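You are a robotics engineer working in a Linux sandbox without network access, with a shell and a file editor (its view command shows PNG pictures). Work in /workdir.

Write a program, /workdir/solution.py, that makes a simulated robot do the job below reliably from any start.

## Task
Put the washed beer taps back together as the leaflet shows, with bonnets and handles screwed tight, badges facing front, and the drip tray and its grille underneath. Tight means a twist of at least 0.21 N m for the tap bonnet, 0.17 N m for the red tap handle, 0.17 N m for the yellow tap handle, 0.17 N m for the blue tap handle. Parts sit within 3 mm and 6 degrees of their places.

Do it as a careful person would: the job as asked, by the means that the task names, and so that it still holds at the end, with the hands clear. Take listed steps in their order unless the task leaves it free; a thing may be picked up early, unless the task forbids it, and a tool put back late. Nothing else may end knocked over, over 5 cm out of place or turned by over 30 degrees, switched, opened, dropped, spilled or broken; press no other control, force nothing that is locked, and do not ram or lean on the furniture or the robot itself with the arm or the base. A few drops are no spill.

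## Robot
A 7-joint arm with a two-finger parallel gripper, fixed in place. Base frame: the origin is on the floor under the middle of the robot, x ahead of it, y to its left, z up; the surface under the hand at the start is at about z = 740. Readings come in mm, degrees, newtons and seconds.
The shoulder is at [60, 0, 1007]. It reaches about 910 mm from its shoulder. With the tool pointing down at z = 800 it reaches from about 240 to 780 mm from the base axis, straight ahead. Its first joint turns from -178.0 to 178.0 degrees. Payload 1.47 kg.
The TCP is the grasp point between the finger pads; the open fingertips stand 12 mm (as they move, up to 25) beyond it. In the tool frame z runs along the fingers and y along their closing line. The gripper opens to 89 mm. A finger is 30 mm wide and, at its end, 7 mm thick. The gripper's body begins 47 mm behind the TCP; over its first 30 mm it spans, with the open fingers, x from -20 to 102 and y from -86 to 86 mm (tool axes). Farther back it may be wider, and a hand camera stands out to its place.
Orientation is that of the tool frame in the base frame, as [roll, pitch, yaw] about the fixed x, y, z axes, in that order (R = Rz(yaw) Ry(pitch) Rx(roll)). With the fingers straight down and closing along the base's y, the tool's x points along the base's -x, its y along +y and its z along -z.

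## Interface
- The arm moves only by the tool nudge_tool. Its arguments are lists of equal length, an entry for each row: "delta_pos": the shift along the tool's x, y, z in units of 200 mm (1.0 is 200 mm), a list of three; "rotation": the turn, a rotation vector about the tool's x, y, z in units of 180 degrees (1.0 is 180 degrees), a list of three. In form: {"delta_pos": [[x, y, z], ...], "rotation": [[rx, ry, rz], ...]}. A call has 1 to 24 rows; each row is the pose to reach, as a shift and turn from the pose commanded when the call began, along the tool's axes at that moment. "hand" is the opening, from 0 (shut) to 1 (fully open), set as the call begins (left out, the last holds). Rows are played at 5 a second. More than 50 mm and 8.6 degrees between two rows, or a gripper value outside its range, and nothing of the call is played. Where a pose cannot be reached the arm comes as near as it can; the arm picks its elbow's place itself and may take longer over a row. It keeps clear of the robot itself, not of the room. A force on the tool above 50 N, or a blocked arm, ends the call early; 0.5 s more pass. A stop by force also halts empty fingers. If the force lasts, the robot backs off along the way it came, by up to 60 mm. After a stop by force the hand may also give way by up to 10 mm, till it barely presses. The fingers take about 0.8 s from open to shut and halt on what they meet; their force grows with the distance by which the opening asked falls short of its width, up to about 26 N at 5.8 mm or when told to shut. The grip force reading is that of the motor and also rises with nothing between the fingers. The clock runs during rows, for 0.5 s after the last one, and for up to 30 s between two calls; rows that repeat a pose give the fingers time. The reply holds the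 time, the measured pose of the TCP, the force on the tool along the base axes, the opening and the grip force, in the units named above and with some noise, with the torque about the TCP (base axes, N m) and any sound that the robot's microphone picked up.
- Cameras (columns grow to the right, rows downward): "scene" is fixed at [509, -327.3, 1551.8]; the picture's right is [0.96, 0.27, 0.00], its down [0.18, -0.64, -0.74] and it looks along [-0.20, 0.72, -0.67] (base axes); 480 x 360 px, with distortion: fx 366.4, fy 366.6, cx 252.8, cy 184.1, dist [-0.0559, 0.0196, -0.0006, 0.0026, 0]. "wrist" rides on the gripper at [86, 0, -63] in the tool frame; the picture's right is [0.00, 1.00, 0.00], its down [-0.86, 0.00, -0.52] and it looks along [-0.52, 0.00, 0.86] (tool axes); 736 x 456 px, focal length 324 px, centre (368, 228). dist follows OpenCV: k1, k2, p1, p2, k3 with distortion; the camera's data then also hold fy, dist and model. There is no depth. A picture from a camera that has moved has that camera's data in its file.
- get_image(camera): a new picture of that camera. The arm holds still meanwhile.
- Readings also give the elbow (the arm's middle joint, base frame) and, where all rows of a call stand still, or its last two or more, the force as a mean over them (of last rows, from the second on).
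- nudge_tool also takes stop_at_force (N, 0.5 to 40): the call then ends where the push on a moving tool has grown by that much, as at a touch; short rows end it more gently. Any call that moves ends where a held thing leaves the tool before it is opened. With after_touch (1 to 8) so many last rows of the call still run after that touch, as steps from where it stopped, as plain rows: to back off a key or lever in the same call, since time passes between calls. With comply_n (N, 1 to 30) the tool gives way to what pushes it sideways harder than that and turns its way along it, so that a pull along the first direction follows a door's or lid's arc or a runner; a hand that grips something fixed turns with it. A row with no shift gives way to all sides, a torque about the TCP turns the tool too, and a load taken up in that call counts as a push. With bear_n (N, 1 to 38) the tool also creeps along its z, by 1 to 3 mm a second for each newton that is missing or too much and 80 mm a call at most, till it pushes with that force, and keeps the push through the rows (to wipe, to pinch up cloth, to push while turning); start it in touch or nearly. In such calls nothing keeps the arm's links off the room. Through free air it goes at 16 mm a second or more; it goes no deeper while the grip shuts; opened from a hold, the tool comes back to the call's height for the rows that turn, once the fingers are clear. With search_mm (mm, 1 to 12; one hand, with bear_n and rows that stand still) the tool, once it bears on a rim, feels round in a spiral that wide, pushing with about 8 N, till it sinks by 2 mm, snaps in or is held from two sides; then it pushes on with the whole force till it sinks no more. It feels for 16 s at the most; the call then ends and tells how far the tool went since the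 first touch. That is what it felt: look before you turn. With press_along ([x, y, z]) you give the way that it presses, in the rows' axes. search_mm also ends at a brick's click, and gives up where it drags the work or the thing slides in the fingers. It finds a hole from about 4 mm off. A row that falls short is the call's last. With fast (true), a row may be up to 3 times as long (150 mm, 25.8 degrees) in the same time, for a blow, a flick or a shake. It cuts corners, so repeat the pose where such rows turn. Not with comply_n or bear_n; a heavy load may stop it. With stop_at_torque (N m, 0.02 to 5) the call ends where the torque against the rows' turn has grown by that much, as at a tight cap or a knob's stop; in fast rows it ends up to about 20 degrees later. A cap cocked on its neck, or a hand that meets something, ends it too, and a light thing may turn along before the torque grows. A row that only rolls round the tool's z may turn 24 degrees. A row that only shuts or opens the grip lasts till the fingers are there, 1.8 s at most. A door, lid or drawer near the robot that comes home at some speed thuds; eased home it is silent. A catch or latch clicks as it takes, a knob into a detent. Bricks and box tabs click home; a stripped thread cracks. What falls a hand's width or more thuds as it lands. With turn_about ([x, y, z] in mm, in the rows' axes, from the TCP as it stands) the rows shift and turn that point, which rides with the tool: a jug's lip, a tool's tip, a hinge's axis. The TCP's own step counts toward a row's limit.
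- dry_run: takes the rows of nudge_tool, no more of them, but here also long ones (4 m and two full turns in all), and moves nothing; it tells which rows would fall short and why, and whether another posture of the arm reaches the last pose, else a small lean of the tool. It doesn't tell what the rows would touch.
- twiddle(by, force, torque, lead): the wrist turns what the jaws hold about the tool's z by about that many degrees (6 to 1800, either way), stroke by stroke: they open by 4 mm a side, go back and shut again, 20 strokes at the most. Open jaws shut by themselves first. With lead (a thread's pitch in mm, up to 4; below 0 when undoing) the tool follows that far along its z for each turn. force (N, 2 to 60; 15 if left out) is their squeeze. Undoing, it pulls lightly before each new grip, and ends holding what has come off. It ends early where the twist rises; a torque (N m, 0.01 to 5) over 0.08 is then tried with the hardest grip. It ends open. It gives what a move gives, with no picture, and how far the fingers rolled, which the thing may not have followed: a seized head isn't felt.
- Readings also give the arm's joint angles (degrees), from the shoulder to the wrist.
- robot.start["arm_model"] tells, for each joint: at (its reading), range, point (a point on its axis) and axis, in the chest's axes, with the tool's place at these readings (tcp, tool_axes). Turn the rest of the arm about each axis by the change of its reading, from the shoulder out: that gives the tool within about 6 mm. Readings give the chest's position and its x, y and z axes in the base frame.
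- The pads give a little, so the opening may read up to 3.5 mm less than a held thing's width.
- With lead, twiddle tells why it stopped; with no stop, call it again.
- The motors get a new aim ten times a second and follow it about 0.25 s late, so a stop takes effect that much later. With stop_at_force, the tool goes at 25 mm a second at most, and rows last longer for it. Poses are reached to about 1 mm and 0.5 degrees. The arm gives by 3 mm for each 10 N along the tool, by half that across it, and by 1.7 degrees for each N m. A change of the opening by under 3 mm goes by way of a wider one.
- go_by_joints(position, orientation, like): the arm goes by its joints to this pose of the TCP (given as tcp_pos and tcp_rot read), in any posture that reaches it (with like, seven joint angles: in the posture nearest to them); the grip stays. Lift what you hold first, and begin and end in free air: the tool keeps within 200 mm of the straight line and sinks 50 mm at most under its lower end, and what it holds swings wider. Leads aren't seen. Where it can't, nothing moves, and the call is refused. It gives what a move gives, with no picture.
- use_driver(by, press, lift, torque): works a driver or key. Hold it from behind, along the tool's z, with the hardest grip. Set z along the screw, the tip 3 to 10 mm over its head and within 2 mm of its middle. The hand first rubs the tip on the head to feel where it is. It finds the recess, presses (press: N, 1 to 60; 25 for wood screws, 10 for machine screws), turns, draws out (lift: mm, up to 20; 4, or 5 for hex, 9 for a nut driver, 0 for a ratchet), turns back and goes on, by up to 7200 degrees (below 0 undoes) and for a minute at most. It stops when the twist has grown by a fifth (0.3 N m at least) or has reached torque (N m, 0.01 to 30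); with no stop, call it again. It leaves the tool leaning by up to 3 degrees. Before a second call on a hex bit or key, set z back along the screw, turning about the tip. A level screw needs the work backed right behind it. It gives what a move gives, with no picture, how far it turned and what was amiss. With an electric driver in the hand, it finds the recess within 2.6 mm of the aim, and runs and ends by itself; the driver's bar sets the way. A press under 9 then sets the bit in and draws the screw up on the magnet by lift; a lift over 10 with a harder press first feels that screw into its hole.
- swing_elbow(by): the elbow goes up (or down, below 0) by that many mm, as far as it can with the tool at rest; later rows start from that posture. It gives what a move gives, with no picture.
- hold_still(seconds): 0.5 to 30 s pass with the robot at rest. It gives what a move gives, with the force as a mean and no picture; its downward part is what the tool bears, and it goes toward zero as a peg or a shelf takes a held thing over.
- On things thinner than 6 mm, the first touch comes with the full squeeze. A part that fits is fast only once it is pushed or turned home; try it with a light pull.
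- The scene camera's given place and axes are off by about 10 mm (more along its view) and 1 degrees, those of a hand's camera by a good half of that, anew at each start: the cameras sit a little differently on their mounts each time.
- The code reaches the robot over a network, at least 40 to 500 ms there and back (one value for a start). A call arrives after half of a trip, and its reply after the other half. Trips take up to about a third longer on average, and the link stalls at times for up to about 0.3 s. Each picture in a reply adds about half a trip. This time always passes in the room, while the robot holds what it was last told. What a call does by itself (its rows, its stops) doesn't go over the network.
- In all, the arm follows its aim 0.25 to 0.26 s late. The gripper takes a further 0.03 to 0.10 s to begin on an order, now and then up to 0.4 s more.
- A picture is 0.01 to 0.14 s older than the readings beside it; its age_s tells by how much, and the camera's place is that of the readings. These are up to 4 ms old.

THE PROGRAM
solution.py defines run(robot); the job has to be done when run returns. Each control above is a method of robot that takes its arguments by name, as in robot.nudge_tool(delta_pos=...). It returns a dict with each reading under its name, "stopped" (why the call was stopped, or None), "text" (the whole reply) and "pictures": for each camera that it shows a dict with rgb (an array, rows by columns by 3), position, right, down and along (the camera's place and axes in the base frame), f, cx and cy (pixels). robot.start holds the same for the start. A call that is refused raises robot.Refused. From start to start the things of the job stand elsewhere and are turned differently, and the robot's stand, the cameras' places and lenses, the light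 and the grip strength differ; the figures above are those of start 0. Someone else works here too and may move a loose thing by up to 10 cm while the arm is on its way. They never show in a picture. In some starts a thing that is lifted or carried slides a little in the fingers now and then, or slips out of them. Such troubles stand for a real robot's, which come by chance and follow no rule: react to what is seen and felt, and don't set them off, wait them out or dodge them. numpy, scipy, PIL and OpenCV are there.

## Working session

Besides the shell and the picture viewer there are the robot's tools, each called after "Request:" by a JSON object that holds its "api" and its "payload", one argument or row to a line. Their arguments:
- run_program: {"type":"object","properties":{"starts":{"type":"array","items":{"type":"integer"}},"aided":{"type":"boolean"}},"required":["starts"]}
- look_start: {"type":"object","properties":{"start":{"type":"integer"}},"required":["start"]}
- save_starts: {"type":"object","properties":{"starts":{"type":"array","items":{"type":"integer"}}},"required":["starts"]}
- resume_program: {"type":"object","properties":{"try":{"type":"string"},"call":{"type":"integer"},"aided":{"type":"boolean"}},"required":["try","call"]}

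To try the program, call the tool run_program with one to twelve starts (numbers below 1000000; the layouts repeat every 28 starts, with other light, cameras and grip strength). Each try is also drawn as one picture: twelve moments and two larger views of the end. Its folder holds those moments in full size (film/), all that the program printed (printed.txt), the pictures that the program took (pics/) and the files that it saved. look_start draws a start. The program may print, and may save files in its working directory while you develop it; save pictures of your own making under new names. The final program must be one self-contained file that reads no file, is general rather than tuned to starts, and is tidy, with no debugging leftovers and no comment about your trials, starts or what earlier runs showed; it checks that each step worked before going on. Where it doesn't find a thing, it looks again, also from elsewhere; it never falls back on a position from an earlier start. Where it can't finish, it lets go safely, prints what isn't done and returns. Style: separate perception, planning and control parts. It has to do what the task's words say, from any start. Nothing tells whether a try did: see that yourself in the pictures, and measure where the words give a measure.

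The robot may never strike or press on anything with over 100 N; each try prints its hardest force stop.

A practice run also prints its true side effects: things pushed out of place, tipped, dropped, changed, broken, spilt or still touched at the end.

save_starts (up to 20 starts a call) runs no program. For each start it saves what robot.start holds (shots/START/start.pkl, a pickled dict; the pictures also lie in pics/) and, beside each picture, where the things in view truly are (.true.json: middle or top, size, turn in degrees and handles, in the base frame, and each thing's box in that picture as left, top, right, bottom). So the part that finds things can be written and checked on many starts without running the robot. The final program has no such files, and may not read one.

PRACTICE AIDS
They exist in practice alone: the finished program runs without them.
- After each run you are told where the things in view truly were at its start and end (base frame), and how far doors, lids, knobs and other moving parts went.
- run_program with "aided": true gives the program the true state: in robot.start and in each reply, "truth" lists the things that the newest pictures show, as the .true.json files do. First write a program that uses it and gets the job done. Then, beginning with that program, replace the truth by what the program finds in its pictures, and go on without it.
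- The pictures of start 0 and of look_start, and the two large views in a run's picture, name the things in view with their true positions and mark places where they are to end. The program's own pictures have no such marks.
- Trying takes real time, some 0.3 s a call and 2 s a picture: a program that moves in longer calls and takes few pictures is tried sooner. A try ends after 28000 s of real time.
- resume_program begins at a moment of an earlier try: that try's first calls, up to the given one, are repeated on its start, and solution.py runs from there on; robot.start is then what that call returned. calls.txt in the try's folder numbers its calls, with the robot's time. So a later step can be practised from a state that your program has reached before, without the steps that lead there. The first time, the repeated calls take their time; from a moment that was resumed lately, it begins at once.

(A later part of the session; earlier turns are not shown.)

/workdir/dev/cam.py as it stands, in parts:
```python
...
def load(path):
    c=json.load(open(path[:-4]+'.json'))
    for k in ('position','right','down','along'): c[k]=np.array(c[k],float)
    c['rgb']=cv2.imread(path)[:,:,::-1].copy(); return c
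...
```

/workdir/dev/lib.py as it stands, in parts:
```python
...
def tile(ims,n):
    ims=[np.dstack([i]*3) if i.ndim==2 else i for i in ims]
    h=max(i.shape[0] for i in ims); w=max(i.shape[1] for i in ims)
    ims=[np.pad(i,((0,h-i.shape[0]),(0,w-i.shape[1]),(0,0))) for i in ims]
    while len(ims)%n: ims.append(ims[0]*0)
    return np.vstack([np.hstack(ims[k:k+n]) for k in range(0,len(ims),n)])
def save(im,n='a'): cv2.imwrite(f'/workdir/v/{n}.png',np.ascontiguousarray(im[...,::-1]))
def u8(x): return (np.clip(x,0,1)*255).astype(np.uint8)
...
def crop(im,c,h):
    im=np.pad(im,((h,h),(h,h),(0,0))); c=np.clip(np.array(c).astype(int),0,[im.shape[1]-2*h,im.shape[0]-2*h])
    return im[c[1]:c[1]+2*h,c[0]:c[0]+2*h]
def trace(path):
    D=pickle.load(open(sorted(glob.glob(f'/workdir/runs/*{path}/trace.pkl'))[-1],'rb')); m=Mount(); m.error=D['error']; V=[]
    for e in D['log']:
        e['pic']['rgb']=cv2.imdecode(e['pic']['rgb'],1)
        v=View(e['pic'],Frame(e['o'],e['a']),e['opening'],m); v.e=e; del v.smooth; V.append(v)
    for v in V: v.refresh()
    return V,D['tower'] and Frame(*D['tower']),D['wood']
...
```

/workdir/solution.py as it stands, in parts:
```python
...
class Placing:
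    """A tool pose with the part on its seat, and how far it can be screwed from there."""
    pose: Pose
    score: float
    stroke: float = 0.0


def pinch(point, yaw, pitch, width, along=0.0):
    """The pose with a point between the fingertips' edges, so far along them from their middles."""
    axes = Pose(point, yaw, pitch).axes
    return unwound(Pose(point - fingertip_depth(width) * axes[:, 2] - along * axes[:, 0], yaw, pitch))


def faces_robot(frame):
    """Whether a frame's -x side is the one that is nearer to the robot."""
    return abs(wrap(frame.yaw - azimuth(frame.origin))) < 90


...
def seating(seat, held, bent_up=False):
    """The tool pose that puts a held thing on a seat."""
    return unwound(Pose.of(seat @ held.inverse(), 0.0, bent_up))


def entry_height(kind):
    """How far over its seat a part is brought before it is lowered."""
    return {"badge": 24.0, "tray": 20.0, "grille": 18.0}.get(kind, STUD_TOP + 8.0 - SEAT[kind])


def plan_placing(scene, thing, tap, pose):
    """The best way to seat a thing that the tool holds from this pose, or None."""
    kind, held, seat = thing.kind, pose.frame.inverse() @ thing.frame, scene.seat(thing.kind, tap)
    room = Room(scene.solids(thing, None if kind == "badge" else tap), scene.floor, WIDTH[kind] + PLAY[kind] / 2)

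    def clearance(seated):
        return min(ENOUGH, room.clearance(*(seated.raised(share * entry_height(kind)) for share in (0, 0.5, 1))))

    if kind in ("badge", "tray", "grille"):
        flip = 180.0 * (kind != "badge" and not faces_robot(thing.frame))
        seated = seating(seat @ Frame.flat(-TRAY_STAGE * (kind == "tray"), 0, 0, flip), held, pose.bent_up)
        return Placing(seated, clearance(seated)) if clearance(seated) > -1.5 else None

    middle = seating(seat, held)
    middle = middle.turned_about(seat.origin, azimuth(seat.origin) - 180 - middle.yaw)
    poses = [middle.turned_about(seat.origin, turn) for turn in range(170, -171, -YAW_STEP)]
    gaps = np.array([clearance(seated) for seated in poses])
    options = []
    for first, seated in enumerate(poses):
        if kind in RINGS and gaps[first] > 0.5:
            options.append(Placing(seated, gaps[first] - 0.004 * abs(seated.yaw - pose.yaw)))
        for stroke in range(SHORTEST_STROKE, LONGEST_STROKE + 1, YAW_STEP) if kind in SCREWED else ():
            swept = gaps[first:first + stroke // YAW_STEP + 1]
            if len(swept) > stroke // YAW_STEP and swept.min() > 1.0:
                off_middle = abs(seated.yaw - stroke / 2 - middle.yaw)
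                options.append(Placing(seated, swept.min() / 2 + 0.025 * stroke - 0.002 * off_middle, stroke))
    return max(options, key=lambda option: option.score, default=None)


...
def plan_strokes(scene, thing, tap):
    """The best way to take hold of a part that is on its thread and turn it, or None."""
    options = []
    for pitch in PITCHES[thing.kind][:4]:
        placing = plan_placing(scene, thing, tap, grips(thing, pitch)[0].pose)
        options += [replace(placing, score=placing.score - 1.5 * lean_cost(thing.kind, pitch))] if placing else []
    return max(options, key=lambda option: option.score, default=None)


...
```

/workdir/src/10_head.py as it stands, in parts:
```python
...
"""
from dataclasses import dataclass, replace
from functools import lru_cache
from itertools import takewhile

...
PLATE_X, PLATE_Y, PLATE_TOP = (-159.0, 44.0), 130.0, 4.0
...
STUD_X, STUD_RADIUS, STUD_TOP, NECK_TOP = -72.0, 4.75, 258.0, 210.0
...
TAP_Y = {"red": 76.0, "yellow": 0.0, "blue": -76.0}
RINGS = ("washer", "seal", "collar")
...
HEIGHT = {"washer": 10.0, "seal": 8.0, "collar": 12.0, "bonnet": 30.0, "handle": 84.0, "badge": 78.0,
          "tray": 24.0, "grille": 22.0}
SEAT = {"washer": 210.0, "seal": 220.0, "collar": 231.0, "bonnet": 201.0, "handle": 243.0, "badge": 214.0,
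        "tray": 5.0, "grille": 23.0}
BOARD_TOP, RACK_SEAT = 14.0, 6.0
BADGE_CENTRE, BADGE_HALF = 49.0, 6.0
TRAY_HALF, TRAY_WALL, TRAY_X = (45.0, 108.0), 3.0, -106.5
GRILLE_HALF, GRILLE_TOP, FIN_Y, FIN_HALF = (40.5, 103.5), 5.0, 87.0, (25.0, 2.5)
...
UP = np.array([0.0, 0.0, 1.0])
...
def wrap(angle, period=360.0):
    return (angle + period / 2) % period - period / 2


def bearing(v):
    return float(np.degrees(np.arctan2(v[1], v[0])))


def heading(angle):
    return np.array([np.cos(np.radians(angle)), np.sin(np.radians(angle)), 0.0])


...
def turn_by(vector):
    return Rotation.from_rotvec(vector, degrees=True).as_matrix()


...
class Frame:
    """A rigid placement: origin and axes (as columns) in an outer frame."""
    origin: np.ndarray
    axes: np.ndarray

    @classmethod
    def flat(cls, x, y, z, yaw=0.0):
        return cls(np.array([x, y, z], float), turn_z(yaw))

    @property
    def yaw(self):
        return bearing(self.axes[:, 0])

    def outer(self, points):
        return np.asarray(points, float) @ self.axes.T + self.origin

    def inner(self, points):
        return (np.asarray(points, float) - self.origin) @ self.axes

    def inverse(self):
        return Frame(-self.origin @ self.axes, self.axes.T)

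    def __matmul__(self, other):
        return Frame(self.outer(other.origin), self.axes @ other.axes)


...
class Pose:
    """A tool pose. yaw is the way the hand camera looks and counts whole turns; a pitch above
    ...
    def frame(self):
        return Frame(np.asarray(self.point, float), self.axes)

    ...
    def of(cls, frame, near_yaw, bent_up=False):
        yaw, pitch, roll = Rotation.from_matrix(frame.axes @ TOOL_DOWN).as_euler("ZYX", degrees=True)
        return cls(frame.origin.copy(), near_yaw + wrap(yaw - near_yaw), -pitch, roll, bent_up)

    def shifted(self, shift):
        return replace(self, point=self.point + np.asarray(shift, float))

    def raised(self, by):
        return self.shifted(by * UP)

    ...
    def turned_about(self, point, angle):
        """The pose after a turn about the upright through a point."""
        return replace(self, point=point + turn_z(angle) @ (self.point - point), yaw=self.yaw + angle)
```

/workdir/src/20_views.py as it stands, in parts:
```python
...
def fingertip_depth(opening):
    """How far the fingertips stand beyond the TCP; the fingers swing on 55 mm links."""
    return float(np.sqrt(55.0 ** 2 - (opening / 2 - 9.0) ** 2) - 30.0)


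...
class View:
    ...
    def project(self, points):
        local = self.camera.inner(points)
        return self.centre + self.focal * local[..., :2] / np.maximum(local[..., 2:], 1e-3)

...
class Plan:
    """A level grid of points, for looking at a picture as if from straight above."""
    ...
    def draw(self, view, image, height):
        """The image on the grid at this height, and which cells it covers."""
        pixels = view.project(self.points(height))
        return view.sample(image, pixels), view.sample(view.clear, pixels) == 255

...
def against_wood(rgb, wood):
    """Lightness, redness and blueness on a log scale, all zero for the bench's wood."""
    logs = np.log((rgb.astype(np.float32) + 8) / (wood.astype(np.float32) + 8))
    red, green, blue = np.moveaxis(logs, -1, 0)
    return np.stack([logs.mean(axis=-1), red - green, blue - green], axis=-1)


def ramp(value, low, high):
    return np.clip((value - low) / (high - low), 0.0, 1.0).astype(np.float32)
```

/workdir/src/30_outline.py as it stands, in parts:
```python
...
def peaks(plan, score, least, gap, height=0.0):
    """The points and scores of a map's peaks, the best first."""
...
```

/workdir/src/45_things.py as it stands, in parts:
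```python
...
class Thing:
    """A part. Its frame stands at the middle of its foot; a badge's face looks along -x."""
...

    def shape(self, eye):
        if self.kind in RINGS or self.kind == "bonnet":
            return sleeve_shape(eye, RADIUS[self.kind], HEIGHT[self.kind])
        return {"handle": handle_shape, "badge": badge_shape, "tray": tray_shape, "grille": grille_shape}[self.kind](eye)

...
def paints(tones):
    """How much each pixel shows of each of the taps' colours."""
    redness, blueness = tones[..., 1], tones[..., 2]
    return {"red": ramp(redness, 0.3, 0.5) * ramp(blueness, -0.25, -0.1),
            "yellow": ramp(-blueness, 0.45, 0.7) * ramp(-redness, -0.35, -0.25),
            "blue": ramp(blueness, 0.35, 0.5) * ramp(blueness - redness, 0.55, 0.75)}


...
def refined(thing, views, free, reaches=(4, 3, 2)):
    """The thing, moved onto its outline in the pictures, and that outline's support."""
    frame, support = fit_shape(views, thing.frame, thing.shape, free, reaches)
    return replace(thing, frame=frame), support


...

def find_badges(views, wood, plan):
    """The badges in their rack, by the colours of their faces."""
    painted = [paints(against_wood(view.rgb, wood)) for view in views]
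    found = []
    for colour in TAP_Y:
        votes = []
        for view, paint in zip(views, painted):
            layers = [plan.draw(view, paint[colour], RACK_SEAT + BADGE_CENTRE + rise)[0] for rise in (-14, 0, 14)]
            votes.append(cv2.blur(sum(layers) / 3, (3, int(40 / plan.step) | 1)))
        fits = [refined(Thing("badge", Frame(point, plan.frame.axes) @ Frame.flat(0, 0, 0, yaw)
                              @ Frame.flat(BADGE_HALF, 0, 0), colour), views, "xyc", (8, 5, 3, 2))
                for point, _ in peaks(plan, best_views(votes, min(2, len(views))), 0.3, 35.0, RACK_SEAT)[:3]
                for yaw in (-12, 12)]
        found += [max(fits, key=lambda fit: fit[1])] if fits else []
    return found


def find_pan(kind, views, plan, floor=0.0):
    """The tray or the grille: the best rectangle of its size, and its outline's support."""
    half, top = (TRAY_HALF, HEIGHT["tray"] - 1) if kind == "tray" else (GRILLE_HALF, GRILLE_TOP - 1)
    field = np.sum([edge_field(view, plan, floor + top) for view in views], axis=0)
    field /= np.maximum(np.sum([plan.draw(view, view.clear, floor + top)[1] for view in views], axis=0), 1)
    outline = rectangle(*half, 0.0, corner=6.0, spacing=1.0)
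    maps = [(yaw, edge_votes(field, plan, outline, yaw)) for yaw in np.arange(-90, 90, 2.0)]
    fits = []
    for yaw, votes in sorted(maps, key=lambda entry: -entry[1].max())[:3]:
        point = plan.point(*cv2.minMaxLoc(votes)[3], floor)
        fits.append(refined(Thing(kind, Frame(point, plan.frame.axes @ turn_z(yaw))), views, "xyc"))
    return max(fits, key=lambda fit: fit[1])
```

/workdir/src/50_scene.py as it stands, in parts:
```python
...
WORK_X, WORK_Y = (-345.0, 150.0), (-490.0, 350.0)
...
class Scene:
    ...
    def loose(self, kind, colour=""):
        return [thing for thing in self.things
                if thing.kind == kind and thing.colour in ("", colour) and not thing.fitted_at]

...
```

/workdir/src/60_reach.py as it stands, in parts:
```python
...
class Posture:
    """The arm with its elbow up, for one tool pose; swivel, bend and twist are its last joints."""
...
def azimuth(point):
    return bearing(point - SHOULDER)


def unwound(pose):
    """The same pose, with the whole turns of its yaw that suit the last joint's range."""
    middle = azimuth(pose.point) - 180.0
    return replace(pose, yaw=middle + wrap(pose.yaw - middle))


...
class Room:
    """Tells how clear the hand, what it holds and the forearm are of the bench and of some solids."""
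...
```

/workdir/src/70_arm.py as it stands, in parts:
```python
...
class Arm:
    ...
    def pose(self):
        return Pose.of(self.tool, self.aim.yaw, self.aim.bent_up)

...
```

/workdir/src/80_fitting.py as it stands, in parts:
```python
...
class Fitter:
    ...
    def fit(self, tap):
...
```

```bash
cd /workdir && cat runs/024_start32/log.txt
```

```text
updown 
 [[  1.5   0.9   1.    1.4   1.5   2.2   1.2   0.3   1.9   0.5  -0.3   0.2  -0.2   0.9   0.6   0.6   0.1   0.5  -0.2   0.    0.3  -0.1  -0.3  -1.4  -0.2   0.7  -0.5  -0.9]
 [  0.    0.6   0.7   2.1   0.9  -1.3   0.    0.8  -0.8  -0.8  -0.2   0.7  -0.2   0.2  -0.2  -1.4  -1.1  -0.3  -0.9   0.7   0.6   0.3   0.1  -0.1  -0.4  -0.2   0.   -0.1]
 [ -0.5  -0.1  -0.1  -0.4   0.8  -0.7  -1.1  -0.7  -0.6  -1.1  -1.    0.    0.6  -0.1  -1.2  -0.9  -0.6  -0.7  -1.5  -0.3  -1.2  -0.8  -0.2   0.6  -1.2   0.1   1.    1.1]
 [ 36.6  36.5  36.3  36.3  36.   35.8  35.6  35.6  35.3  35.3  38.3  38.2  38.   37.9  37.6  37.5  37.3  37.2  37.   37.   36.7  36.6  36.4  36.3  36.   36.   35.7  35.7]
 [-13.3 -13.  -13.3 -12.8 -13.2 -12.8 -13.4 -13.1 -13.2 -13.2 -13.9 -13.4 -13.8 -13.2 -13.6 -13.3 -13.7 -13.3 -13.7 -13.3 -13.6 -13.3 -13.7 -13.5 -13.7 -13.1 -13.6 -13.3]
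 [-19.8 -19.5 -19.4 -19.1 -19.2 -19.2 -19.  -18.6 -18.8 -18.5 -21.2 -20.9 -20.9 -20.7 -20.7 -20.5 -20.4 -20.2 -20.1 -19.8 -19.8 -19.5 -19.5 -19.2 -19.3 -19.1 -18.9 -18.7]
 [111.5 108.  111.5 107.8 111.3 107.9 111.7 108.2 111.5 108.3 112.  108.1 111.6 108.  111.8 108.3 111.9 108.2 112.  108.2 111.8 108.3 111.8 108.4 112.  108.  111.7 108.1]]
tiny 
 [[-0.8 -0.3 -0.9 -1.   0.7  0.4  0.6  0.3  0.5  0.4  0.6  1.1  1.2  1.   1.2  1. ]
 [-0.2  0.5 -0.2 -0.1 -0.4 -0.4 -0.5 -0.5 -0.5 -0.5 -0.5 -0.9 -0.9 -0.8 -0.8 -0.9]
 [ 1.   1.   1.  -0.2 -0.1  0.  -1.1 -1.  -1.  -1.  -1.  -1.1 -1.1 -1.1 -1.1 -1.1]]
still 
 [[ 1.   1.   1.   1.   1.   1.   1.   1.   1.   1. ]
 [-0.9 -0.8 -0.9 -0.9 -0.9 -0.8 -0.9 -0.9 -0.9 -0.8]
 [-1.1 -1.1 -1.1 -1.1 -1.1 -1.1 -1.1 -1.1 -1.1 -1.1]]
loop 
 [[-1.   1.   2.  -0.6  2.2  0.2  0.7 -2.5  0.8  2.6  2.4  1.8  2.2  0.8]
 [-0.2 -0.9 -1.4  0.4 -0.5 -1.  -1.   1.9  1.3  0.6  2.1 -1.7 -1.3 -1.6]
 [ 1.6  0.6 -3.2 -2.  -1.   1.1  1.1 -1.5  0.4 -0.2 -2.2 -1.9 -1.7 -1.2]]
slow 
 [[ 0.4  0.4  0.6  0.3 -0.4 -0.9 -0.9  0.5 -1.1 -0.1]
 [-0.8 -0.8 -1.  -0.8 -1.3 -0.7 -0.6 -0.7 -0.8  0.1]
 [ 0.  -0.4  0.6 -0.1 -0.3 -0.9 -0.8 -0.1  0.4  1.1]]
```

```bash
cd /workdir
cat > dev/q3.py <<'E'
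exec(open('dev/lib.py').read())
ims=[]
for name in ('022_start21','022_start12'):
    V,tower,wood=trace(name)
    k=[i for i,v in enumerate(V) if v.e['tag']==''][-10:]
    S=[V[i] for i in k]
    plan=Plan(tower,WORK_X,WORK_Y,1.5)
    for t,s in find_badges(S,wood,plan): print(t.name,tower.inner(t.frame.origin),round(t.frame.yaw-tower.yaw,1),round(s,2))
    tb=[t for v in S for t in v.e['truth'] if t['name']=='blue badge'][0]; c=np.array(tb['centre'])+10*UP; print('true',tower.inner(c))
    for v in S[:3]+S[-3:]:
        p=v.project(c); ims.append(cv2.resize(crop(v.rgb,p,50),None,fx=2,fy=2)); 
    for v in S[:3]+S[-3:]:
        p=v.project(c); ims.append(cv2.resize(crop(np.dstack([u8(paints(against_wood(v.rgb,wood))['blue'])]*3),p,50),None,fx=2,fy=2)); 
save(tile(ims,6))
E
python dev/q3.py; cat dev/p14.py
```

```text
red badge [-175.15  279.39    6.  ] -5.4 0.67
yellow badge [-95.51 272.49   6.  ] -4.9 0.72
blue badge [-157.29  201.03    6.  ] 9.5 0.27
true [-254.79  286.14   55.3 ]
red badge [-118.14  282.17    6.  ] 10.3 0.65
yellow badge [-39.33 297.27   6.  ] 10.6 0.6
blue badge [-200.07  171.08    6.  ] -14.7 0.25
true [-196.3   268.24   55.87]
exec(open('/workdir/dev/lib.py').read())
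import os
def scene_of(i):
    f=f'/workdir/dev/cache/scene{i}.pkl'
    if os.path.exists(f): return pickle.load(open(f,'rb'))
    V,T,tr=cached2(i); S=Scene(T,V); S.take_stock(V)
    y=[t for t in tr if t['name']=='yellow badge'][0]
    F=Frame.flat(*y['centre'][:2],T.origin[2]+6,y['yaw']+90)
    S.things=[t for t in S.things if t.kind!='badge']+[Thing('badge',F@Frame.flat(-80*k,0,0),c) for k,c in enumerate(('yellow','red','blue'))]
    S.clutter=find_clutter(V,S.wood,T,S.leaflet,S.things)
    pickle.dump(S,open(f,'wb')); return S
STEPS=[('badge',c) for c in('blue','red','yellow')]+[(k,'blue') for k in('washer','seal','bonnet','collar','handle')]+[(k,c) for c in('yellow','red') for k in('washer','seal','bonnet','collar')]+[('handle','yellow'),('handle','red'),('tray','tray'),('grille','tray')]
if __name__=='__main__':
  for i in [int(a) for a in sys.argv[1:]] or LAY:
    S=scene_of(i); t0=time.time(); out=f'{i} {S.missing()} '
    at=Pose(S.tower.outer((-250,0,400)),S.tower.yaw-120)
    for k,tap in STEPS:
        c=[(plan_transfer(S,t,tap),t) for t in S.loose(k,tap)]
        c=[x for x in c if x[0]]
        if not c: out+=f'\n   FAIL {k} {tap} {[S.tower.inner(t.frame.origin) for t in S.loose(k,tap)]}\n'; t=S.loose(k,tap)[0]
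        else:
            G,t=min(c,key=lambda x:x[0].cost); g=G.pose; sc=G.cost; pl=plan_placing(S,t,tap,g)
            out+=f"{k[:2]}{g.pitch:.0f}/{sc:.0f}"+('*' if G.opening!=WIDTH[k]+PLAY[k] else '')
            if k!='grille':
                r=Room(S.solids(),S.floor,G.opening).route(at,g.raised(HOVER[k])); out+='' if r else ' NOROUTE1'
            held=g.frame.inverse()@t.frame
            r=Room(S.solids(t),S.floor,WIDTH[k],[b.within(held) for b in t.body]).route(g.raised(HOVER[k]*1.2),pl.pose.raised(entry_height(k))); out+='' if r else ' NOROUTE2'
            at=pl.pose.raised(entry_height(k)+10)
            if k in SCREWED:
                t.frame=S.seat(k,tap); q=plan_strokes(S,t,tap); out+=f"({pl.stroke};{q.pose.pitch:.0f},{q.stroke})" if q else 'NOSTROKE'
            out+=' '
        t.frame=S.seat(k,tap); t.fitted_at=tap
    print(out,'%.0fs'%(time.time()-t0),flush=True)
```

View /workdir/v/a.png

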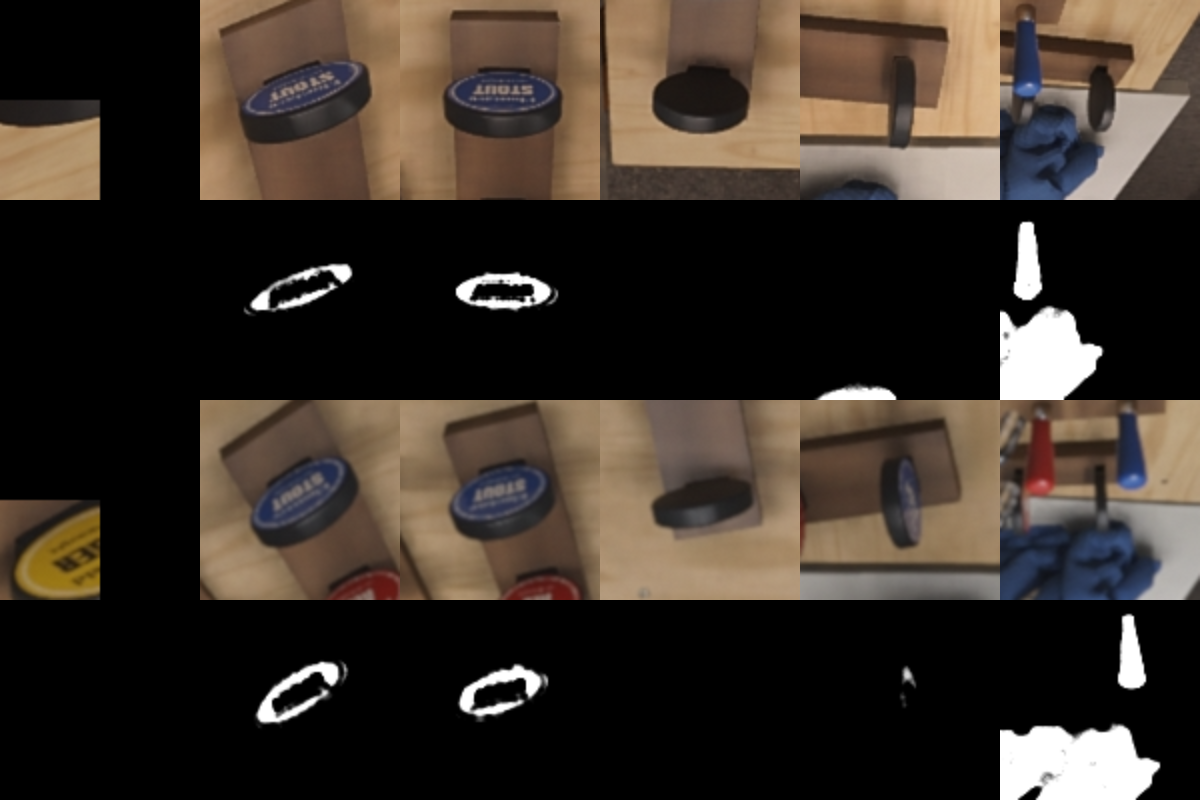

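```bash
cd /workdir && python - <<'E'
import json
d=json.load(open('shots/4/pics/000_scene.true.json')) if __import__('os').path.exists('shots/4') else None
print([k for k in d]); print({k:(v if k!='things' else len(v)) for k,v in d.items()})
print({t['name']:(t['size'],[k for k in t if k not in ('name','centre','size','yaw','tilt','foot_top_z')]) for t in d['things']})
E
grep -h -i "grille" runs/017_start32/printed.txt | head -12 | cut -c1-250
```

```text
['time_s', 'things']
{'time_s': 0.0, 'things': 16}
{'ball washer': ([19.0, 18.0, 10.0], ['box']), 'seal ring': ([19.0, 18.0, 8.0], ['box']), 'brass collar': ([19.0, 18.0, 12.0], ['box']), 'red badge': ([58.0, 12.0, 78.0], ['box']), 'yellow badge': ([58.0, 12.0, 78.0], ['box']), 'blue badge': ([58.0, 12.0, 78.0], ['box']), 'drip tray': ([216.0, 90.0, 24.0], ['box']), 'drip grille': ([207.0, 81.0, 22.0], ['box']), 'tap bonnet': ([30.0, 30.0, 30.0], ['box']), 'red tap handle': ([25.0, 25.0, 84.0], ['box'])}
```

View /workdir/start0/pics/000_wrist.png

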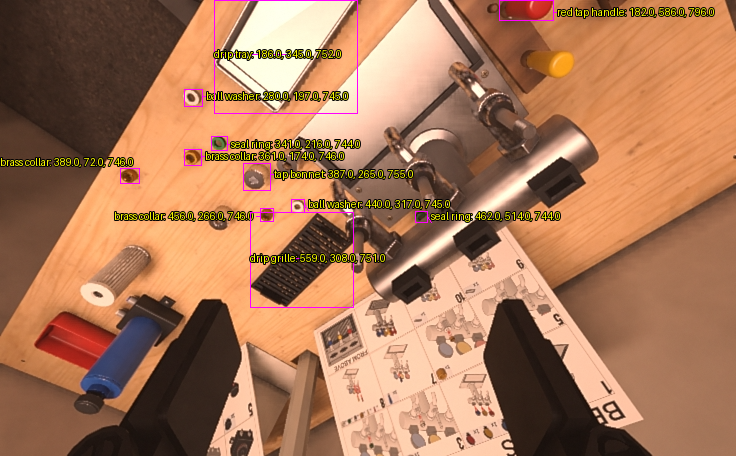

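```bash
cd /workdir && cp -r src src_v1 && cat > src/65_grips.py <<'E'
# ======================================================================================
# Planning: how to hold the things
# ======================================================================================

WIDTH = {"washer": 19.0, "seal": 19.0, "collar": 19.0, "bonnet": 30.0, "handle": 25.0, "badge": 58.0,
         "tray": TRAY_WALL, "grille": 2 * FIN_HALF[1]}
PLAY = {"washer": 12.0, "seal": 12.0, "collar": 12.0, "bonnet": 12.0, "handle": 14.0, "badge": 10.0,
        "tray": 20.0, "grille": 18.0}
HOVER = {"washer": 24.0, "seal": 24.0, "collar": 24.0, "bonnet": 34.0, "handle": 36.0, "badge": 55.0,
         "tray": 38.0, "grille": 32.0}
PITCHES = {"ring": (0, -10, -20, -30, -40, -48, -54, -58, -62), "bonnet": (0, -8, -16, -24, -34, -45, -55, -62),
           "handle": (0, -8, -16, -24, -32, -40, -50), "badge": (-30, -20, -40, -10, -50, -60), "tray": (0,),
           "grille": (-55, -50, -60)}
TURNING_PITCHES = (-62, -55, -45, -30, 0, 12, 20, 28, 36)
SCREWED = ("bonnet", "handle")
PAD_HALF, TIP_LIFT, TRAY_STAGE = 15.0, 1.5, 28.0


@dataclass
class Grip:
    """Where the tool shuts on a thing, how wide and from how high it comes, and what speaks against it."""
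    pose: Pose
    opening: float
    hover: float
    cost: float = 0.0


def pinch(point, yaw, pitch, width, along=0.0):
    """The pose with a point between the fingertips' edges, so far along them from their middles."""
    axes = Pose(point, yaw, pitch).axes
    return unwound(Pose(point - fingertip_depth(width) * axes[:, 2] - along * axes[:, 0], yaw, pitch))


def faces_robot(frame):
    """Whether a frame's -x side is the one that is nearer to the robot."""
    return abs(wrap(frame.yaw - azimuth(frame.origin))) < 90


def ring_grips(thing, pitch, cramped):
    width, opening, hover = WIDTH[thing.kind], WIDTH[thing.kind] + PLAY[thing.kind], HOVER[thing.kind]
    slope = np.radians(max(abs(pitch), 0.1))
    from_corner = np.clip(1.6 / np.tan(slope) - 0.9, 0.0, PAD_HALF)
    ways = [(TIP_LIFT, from_corner - PAD_HALF, opening, 0.0)]
    if cramped:
        ways = [(TIP_LIFT, from_corner - PAD_HALF, width + 7, 1.5),
                (PLATE_TOP + TIP_LIFT, from_corner - PAD_HALF, opening - 3, 14.0 - HEIGHT[thing.kind])]
        ways += [(TIP_LIFT, along, opening - 3, 1.0) for along in (-10.0, 10.0) if pitch == 0]
    return [Grip(pinch(thing.frame.outer((lift + from_corner * np.sin(slope)) * UP), yaw, pitch, width, along),
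                 wide, hover - 10 * cramped, cost)
            for lift, along, wide, cost in ways for yaw in range(0, 360, 5 if cramped else 10)]


def knob_grips(thing, pitch, cramped):
    """For a handle that stands, or a bonnet on either of its ends."""
    kind, width = thing.kind, WIDTH[thing.kind]
    height = {"bonnet": max(12.0, 5.0 + PAD_HALF * np.sin(np.radians(abs(pitch)))), "handle": 62.0}[kind]
    point = thing.middle + (height - HEIGHT[kind] / 2) * UP
    return [Grip(pinch(point, yaw, pitch, width), width + PLAY[kind] - 5 * cramped, HOVER[kind] - 10 * cramped, 1.5 * cramped)
            for yaw in range(0, 360, 10)]


def badge_grips(thing, pitch, cramped):
    """Across the disc, from the side of its face; if cramped, also along a slanted diameter."""
    level = pinch(np.zeros(3), 180, pitch, WIDTH["badge"])
    level = level.shifted(7.0 * level.axes[:, 2]).frame
    return [Grip(unwound(Pose.of(thing.frame @ Frame(BADGE_CENTRE * UP, turn_by([slant, 0, 0])) @ level, 0.0)),
                 WIDTH["badge"] + PLAY["badge"], HOVER["badge"] - 25 * cramped, 0.05 * abs(slant) + 0.02 * abs(pitch + 30))
            for slant in (range(-40, 41, 10) if cramped else [0])]


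def pan_grips(thing, pitch, cramped):
    """The tray by its front wall, the grille by one of its fins."""
    kind, frame, width = thing.kind, thing.frame, WIDTH[thing.kind]
    opening = width + PLAY[kind] - 10 * cramped
    if not faces_robot(frame):
        frame = frame @ Frame.flat(0, 0, 0, 180)
    if kind == "tray":
        wall = frame.outer((TRAY_WALL / 2 - TRAY_HALF[0], 0, 8.0))
        return [Grip(pinch(wall, frame.yaw + turn, pitch, width), opening, HOVER[kind]) for turn in (-90, 90)]
    corners = [frame.outer((-6, y, GRILLE_TOP + TIP_LIFT)) for y in (-FIN_Y, FIN_Y)]
    return [Grip(replace(pinch(corner, frame.yaw - 180, pitch, width, -PAD_HALF), bent_up=True), opening, HOVER[kind])
            for corner in corners]


def lying_grips(thing, pitch, cramped):
    """Across a thing that lies on its side, leaning along it, with the pads' low corners beside it."""
    kind, width = thing.kind, WIDTH[thing.kind]
    spot = thing.frame.outer({"handle": 64.0, "badge": BADGE_CENTRE}.get(kind, HEIGHT[kind] / 2) * UP)
    rise = {"handle": 11.5, "badge": BADGE_HALF}.get(kind, width / 2) - TIP_LIFT
    slope, side = np.radians(max(abs(pitch), 0.1)), np.copysign(1.0, pitch)
    ahead, behind = min(rise / np.tan(slope), 2 * PAD_HALF * np.cos(slope)), rise * np.tan(slope)
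    ways = [(0.0, 0.0)] + [(lift, 0.4 * lift) for lift in (3.5, 7.0) if cramped and lift < rise - 1]
    return [Grip(pinch(spot + (lift - rise) * UP - side * (ahead - behind) / 2 * heading(yaw), yaw, pitch, width, side * PAD_HALF),
                 width + 14 - 7 * cramped, rise + width / 2 + 14 - 8 * cramped, cost + 1.5 * cramped)
            for yaw in bearing(thing.axis) + np.array([0, 180]) for lift, cost in ways]


def grips(thing, pitch, cramped=False):
    """Ways to hold a thing with this pitch; if cramped, ways that need less room."""
    if thing.lying:
        return lying_grips(thing, pitch, cramped)
    kinds = {"bonnet": knob_grips, "handle": knob_grips, "badge": badge_grips, "tray": pan_grips, "grille": pan_grips}
    return kinds.get(thing.kind, ring_grips)(thing, pitch, cramped)


# ======================================================================================
# Planning: how to bring the things to their seats
# ======================================================================================

YAW_STEP, LONGEST_STROKE, SHORTEST_STROKE = 10, 180, 50
ENOUGH, STEEPEST = 7.0, 80.0


@dataclass
class Placing:
    """A tool pose with the part on its seat, and how far it can be screwed from there."""
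    pose: Pose
    score: float
    stroke: float = 0.0


def seating(seat, held, bent_up=False):
    """The tool pose that puts a held thing on a seat."""
    return unwound(Pose.of(seat @ held.inverse(), 0.0, bent_up))


def entry_height(kind):
    """How far over its seat a part is brought before it is lowered."""
    return {"badge": 24.0, "tray": 20.0, "grille": 18.0}.get(kind, STUD_TOP + 8.0 - SEAT[kind])


def plan_placing(scene, thing, tap, pose):
    """The best way to seat a thing that the tool holds from this pose, or None."""
    kind, held, seat = thing.kind, pose.frame.inverse() @ thing.frame, scene.seat(thing.kind, tap)
    room = Room(scene.solids(thing, None if kind == "badge" else tap), scene.floor, WIDTH[kind] + PLAY[kind] / 2)
    if (seat @ held.inverse()).axes[2, 2] > -np.cos(np.radians(STEEPEST)):
        return None

    def clearance(seated):
        return min(ENOUGH, room.clearance(*(seated.raised(share * entry_height(kind)) for share in (0, 0.5, 1))))

    if kind in ("badge", "tray", "grille"):
        flip = 180.0 * (kind != "badge" and not faces_robot(thing.frame))
        seat = seat @ Frame.flat(-TRAY_STAGE * (kind == "tray"), 0, 0, flip)
        options = [Placing(seated, clearance(seated)) for seated in (seating(seat, held, bent) for bent in (pose.bent_up, True))]
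        return next((option for option in options if option.score > -1.5), None)

    middle = seating(seat, held)
    middle = middle.turned_about(seat.origin, azimuth(seat.origin) - 180 - middle.yaw)
    poses = [middle.turned_about(seat.origin, turn) for turn in range(170, -171, -YAW_STEP)]
    gaps = np.array([clearance(seated) for seated in poses])
    options = []
    for first, seated in enumerate(poses):
        if gaps[first] > 0.5:
            options.append(Placing(seated, gaps[first] - 0.004 * abs(seated.yaw - pose.yaw) - 6.0 * (kind in SCREWED)))
        for stroke in range(SHORTEST_STROKE, LONGEST_STROKE + 1, YAW_STEP) if kind in SCREWED else ():
            swept = gaps[first:first + stroke // YAW_STEP + 1]
            if len(swept) > stroke // YAW_STEP and swept.min() > 1.0:
                off_middle = abs(seated.yaw - stroke / 2 - middle.yaw)
                options.append(Placing(seated, swept.min() / 2 + 0.025 * stroke - 0.002 * off_middle, stroke))
    return max(options, key=lambda option: option.score, default=None)


def lean_cost(thing, pitch):
    if thing.lying or thing.kind in ("badge", "grille"):
        return 0.0
    return (0.12 if thing.kind in SCREWED else 0.06) * abs(pitch)


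def free_grips(scene, thing, pitch, cramped):
    """The grips with this pitch that nothing is in the way of, the best first."""
    solids, found = scene.solids(thing), []
    room = lru_cache(lambda opening: Room(solids, scene.floor, opening))
    for grip in grips(thing, pitch, cramped):
        gap = room(grip.opening).clearance(*(grip.pose.raised(share * grip.hover) for share in (0, 0.5, 1.1)))
        if gap > 0.3:
            posture = Posture.of(grip.pose)
            strain = 0.004 * abs(posture.twist + 60) + 0.1 * max(posture.stretch - 620, 0)
            found.append(replace(grip, cost=grip.cost + max(ENOUGH - gap, 0) + strain + lean_cost(thing, pitch)))
    return sorted(found, key=lambda grip: grip.cost)


def plan_transfer(scene, thing, tap):
    """The best grip for taking a loose thing straight to its seat, or None."""
    kind, best = thing.kind, None
    for cramped in (False, True):
        for pitch in TURNING_PITCHES if thing.lying else PITCHES["ring" if kind in RINGS else kind]:
            if best and best.cost < lean_cost(thing, pitch) + 1.0 + 4.0 * cramped:
                break
            alike = not thing.lying and kind in RINGS + SCREWED
            for grip in free_grips(scene, thing, pitch, cramped)[:1 if alike else None]:
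                placing = plan_placing(scene, thing, tap, grip.pose)
                if placing:
                    grip.cost += max(ENOUGH - placing.score, 0) / 2 + 3.0 * (placing.pose.bent_up != grip.pose.bent_up)
                    best = grip if best is None or grip.cost < best.cost else best
    return best


def plan_strokes(scene, thing, tap):
    """The best way to take hold of a part that is on its thread and turn it, or None."""
    options = []
    for pitch in PITCHES[thing.kind][:5]:
        placing = plan_placing(scene, thing, tap, grips(thing, pitch)[0].pose)
        if placing and placing.stroke:
            options.append(replace(placing, score=placing.score - 1.5 * lean_cost(thing, pitch)))
    return max(options, key=lambda option: option.score, default=None)


def plan_badges(scene):
    """The order of the badges in which they are least in each other's way."""
    @lru_cache
    def cost(colour, before):
        supposed = scene
        for other in before:
            for badge in supposed.loose("badge", other):
                supposed, _ = supposed.supposing(badge, scene.seat("badge", other), other)
        grip = next((plan_transfer(supposed, badge, colour) for badge in supposed.loose("badge", colour)), None)
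        return grip.cost if grip else 100.0

    return min(permutations(TAP_Y), key=lambda order: sum(cost(colour, frozenset(order[:i])) ** 2 for i, colour in enumerate(order)))


def stopovers(scene, thing, pose):
    """Tool poses at which a thing that is held from this pose rests on the bench or in its rack."""
    held = pose.frame.inverse() @ thing.frame
    tilt = np.degrees(np.arctan2(held.axes[0, 2], -held.axes[2, 2]))
    if thing.kind == "badge":
        yield from (seating(slot @ Frame.flat(0, 0, 0, flip), held) for slot in scene.free_slots(thing) for flip in (0, 180))
    balls = np.vstack([solid.balls(2.0) for solid in thing.body])
    for spot, quarter, yaw in product(scene.free_spots(thing), (0, 1, -1, 2, -2), range(0, 360, 30)):
        tool = Pose(np.zeros(3), azimuth(spot) - 180 + wrap(yaw), tilt + 90 * quarter)
        rest = replace(thing, frame=tool.frame @ held)
        stable = {"badge": rest.lying, "handle": rest.axis[2] > -0.5, "bonnet": True}.get(thing.kind, not rest.lying)
        if stable and -64 < tool.pitch < 45:
            lowest = np.min(rest.frame.outer(balls[:, :3])[:, 2] - balls[:, 3])
            yield unwound(tool.shifted(spot - rest.middle * [1, 1, 0] - lowest * UP))


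def plan_stopover(scene, thing, tap, pose):
    """Where to set a held thing down, and what it then costs to take it to its seat; or None."""
    held, options = pose.frame.inverse() @ thing.frame, []
    room = Room(scene.solids(thing), scene.floor, WIDTH[thing.kind] + 8)
    for rest in stopovers(scene, thing, pose):
        gap = room.clearance(*(rest.raised(rise) for rise in (0.5, 20, 40)))
        if gap > 0.5:
            grip = plan_transfer(*scene.supposing(thing, rest.frame @ held), tap)
            options.append((rest, max(ENOUGH - gap, 0) + (grip.cost if grip else 50.0)))
            if options[-1][1] < 9.0 or sum(cost < 50 for _, cost in options) > 3 or len(options) > 40:
                break
    return min(options, key=lambda option: option[1], default=None)


def plan_detour(scene, thing, tap):
    """A grip for moving or turning a thing that can't be taken straight to its seat, or None."""
    options = []
    for cramped, pitch in product((False, True), TURNING_PITCHES):
        for grip in free_grips(scene, thing, pitch, cramped)[:2 if thing.lying else 1]:
            stopover = plan_stopover(scene, thing, tap, grip.pose)
            options += [replace(grip, cost=grip.cost + stopover[1])] if stopover else []
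        if any(grip.cost < 18.0 for grip in options):
            break
    return min(options, key=lambda grip: grip.cost, default=None)


E
python - <<'E'
p='src/10_head.py'; s=open(p).read()
s=s.replace("from dataclasses import","from copy import copy\nfrom dataclasses import").replace("from itertools import takewhile","from itertools import permutations, product, takewhile")
open(p,'w').write(s)
p='src/45_things.py'; s=open(p).read()
s=s.replace('''    def shape(self, eye):
        if self.kind in RINGS''','''    @property
    def axis(self):
        return self.frame.axes[:, 2]

    @property
    def lying(self):
        return abs(self.axis[2]) < 0.7

    def shape(self, eye):
        if self.kind in RINGS''')
a=s.index('def find_badges'); b=s.index('def find_pan')
s=s[:a]+'''def find_badges(views, wood, plan):
    """The badges in their rack, by the colours of their faces in the views from their front."""
    painted = [paints(against_wood(view.rgb, wood)) for view in views]
    found = []
    for colour in TAP_Y:
        votes, counts = 0.0, 0.0
        for view, paint in zip(views, painted):
            face = cv2.morphologyEx(paint[colour], cv2.MORPH_CLOSE, np.ones((9, 9), np.uint8))
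            layers, seen = zip(*(plan.draw(view, face, RACK_SEAT + BADGE_CENTRE + rise) for rise in (-18, 0, 18)))
            ahead = plan.local[..., 0] - plan.frame.inner(view.eye)[0]
            weight = np.all(seen, axis=0) * ramp(ahead, 20.0, 90.0)
            votes = votes + weight * cv2.blur(np.mean(layers, axis=0), (3, int(36 / plan.step) | 1))
            counts = counts + weight
        fits = [refined(Thing("badge", Frame(point, plan.frame.axes) @ Frame.flat(0, 0, 0, yaw)
                              @ Frame.flat(BADGE_HALF, 0, 0), colour), views, "xyc", (8, 5, 3, 2))
                for point, _ in peaks(plan, votes / (counts + 0.4), 0.25, 30.0, RACK_SEAT)[:4] for yaw in (-10, 10)]
        found += [max(fits, key=lambda fit: fit[1])] if fits else []
    return found


'''+s[b:]
open(p,'w').write(s)
E
cat > dev/q3.py <<'E'
exec(open('dev/lib.py').read())
for name in ('022_start21','022_start12','022_start0','022_start1','022_start138','022_start32','021_start4'):
    V,tower,wood=trace(name)
    k=[i for i,v in enumerate(V) if v.e['tag']==''][-10:]
    S=[V[i] for i in k]
    for v in S: v.smooth=v.smooth
    plan=Plan(tower,WORK_X,WORK_Y,1.5); t0=time.time()
    o=''
    for t,s in find_badges(S,wood,plan):
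        tb=[x for v in S for x in v.e['truth'] if x['name']==t.name][0]
        o+=f"{t.colour} {t.middle-tb['centre']} {s:.2f} "
    print(name,o,round(time.time()-t0,1))
E
python dev/q3.py
```

```text
022_start21 red [-0.52 -0.14 -0.3 ] 0.67 yellow [-0.13  0.63 -0.3 ] 0.72 blue [ 0.49  0.07 -0.3 ] 0.66  4.9
022_start12 red [-0.68  0.18 -0.87] 0.66 yellow [-0.79  0.48 -0.87] 0.59 blue [ 0.23 -0.71 -0.87] 0.64  4.3
022_start0 red [-0.12 -1.01 -0.31] 0.71 yellow [-0.51 -0.47 -0.31] 0.68 blue [-0.76 -1.18 -0.31] 0.72  4.5
022_start1 red [-0.48 -1.22 -0.87] 0.64 yellow [-1.41 -0.84 -0.87] 0.62 blue [-1.22 -1.39 -0.87] 0.63  4.2
022_start138 red [ 0.62  0.99 -1.19] 0.56 yellow [ 0.33  1.31 -1.19] 0.64 blue [ 0.01  1.44 -1.19] 0.63  4.8
022_start32 red [-0.4  -0.08  0.03] 0.75 yellow [-1.03 -0.04  0.03] 0.70 blue [-1.04 -0.33  0.03] 0.68  5.1
021_start4 red [ 0.08 -0.66  0.13] 0.58 yellow [-0.46 -0.77  0.13] 0.70 blue [-0.77 -0.87  0.13] 0.65  5.1
```

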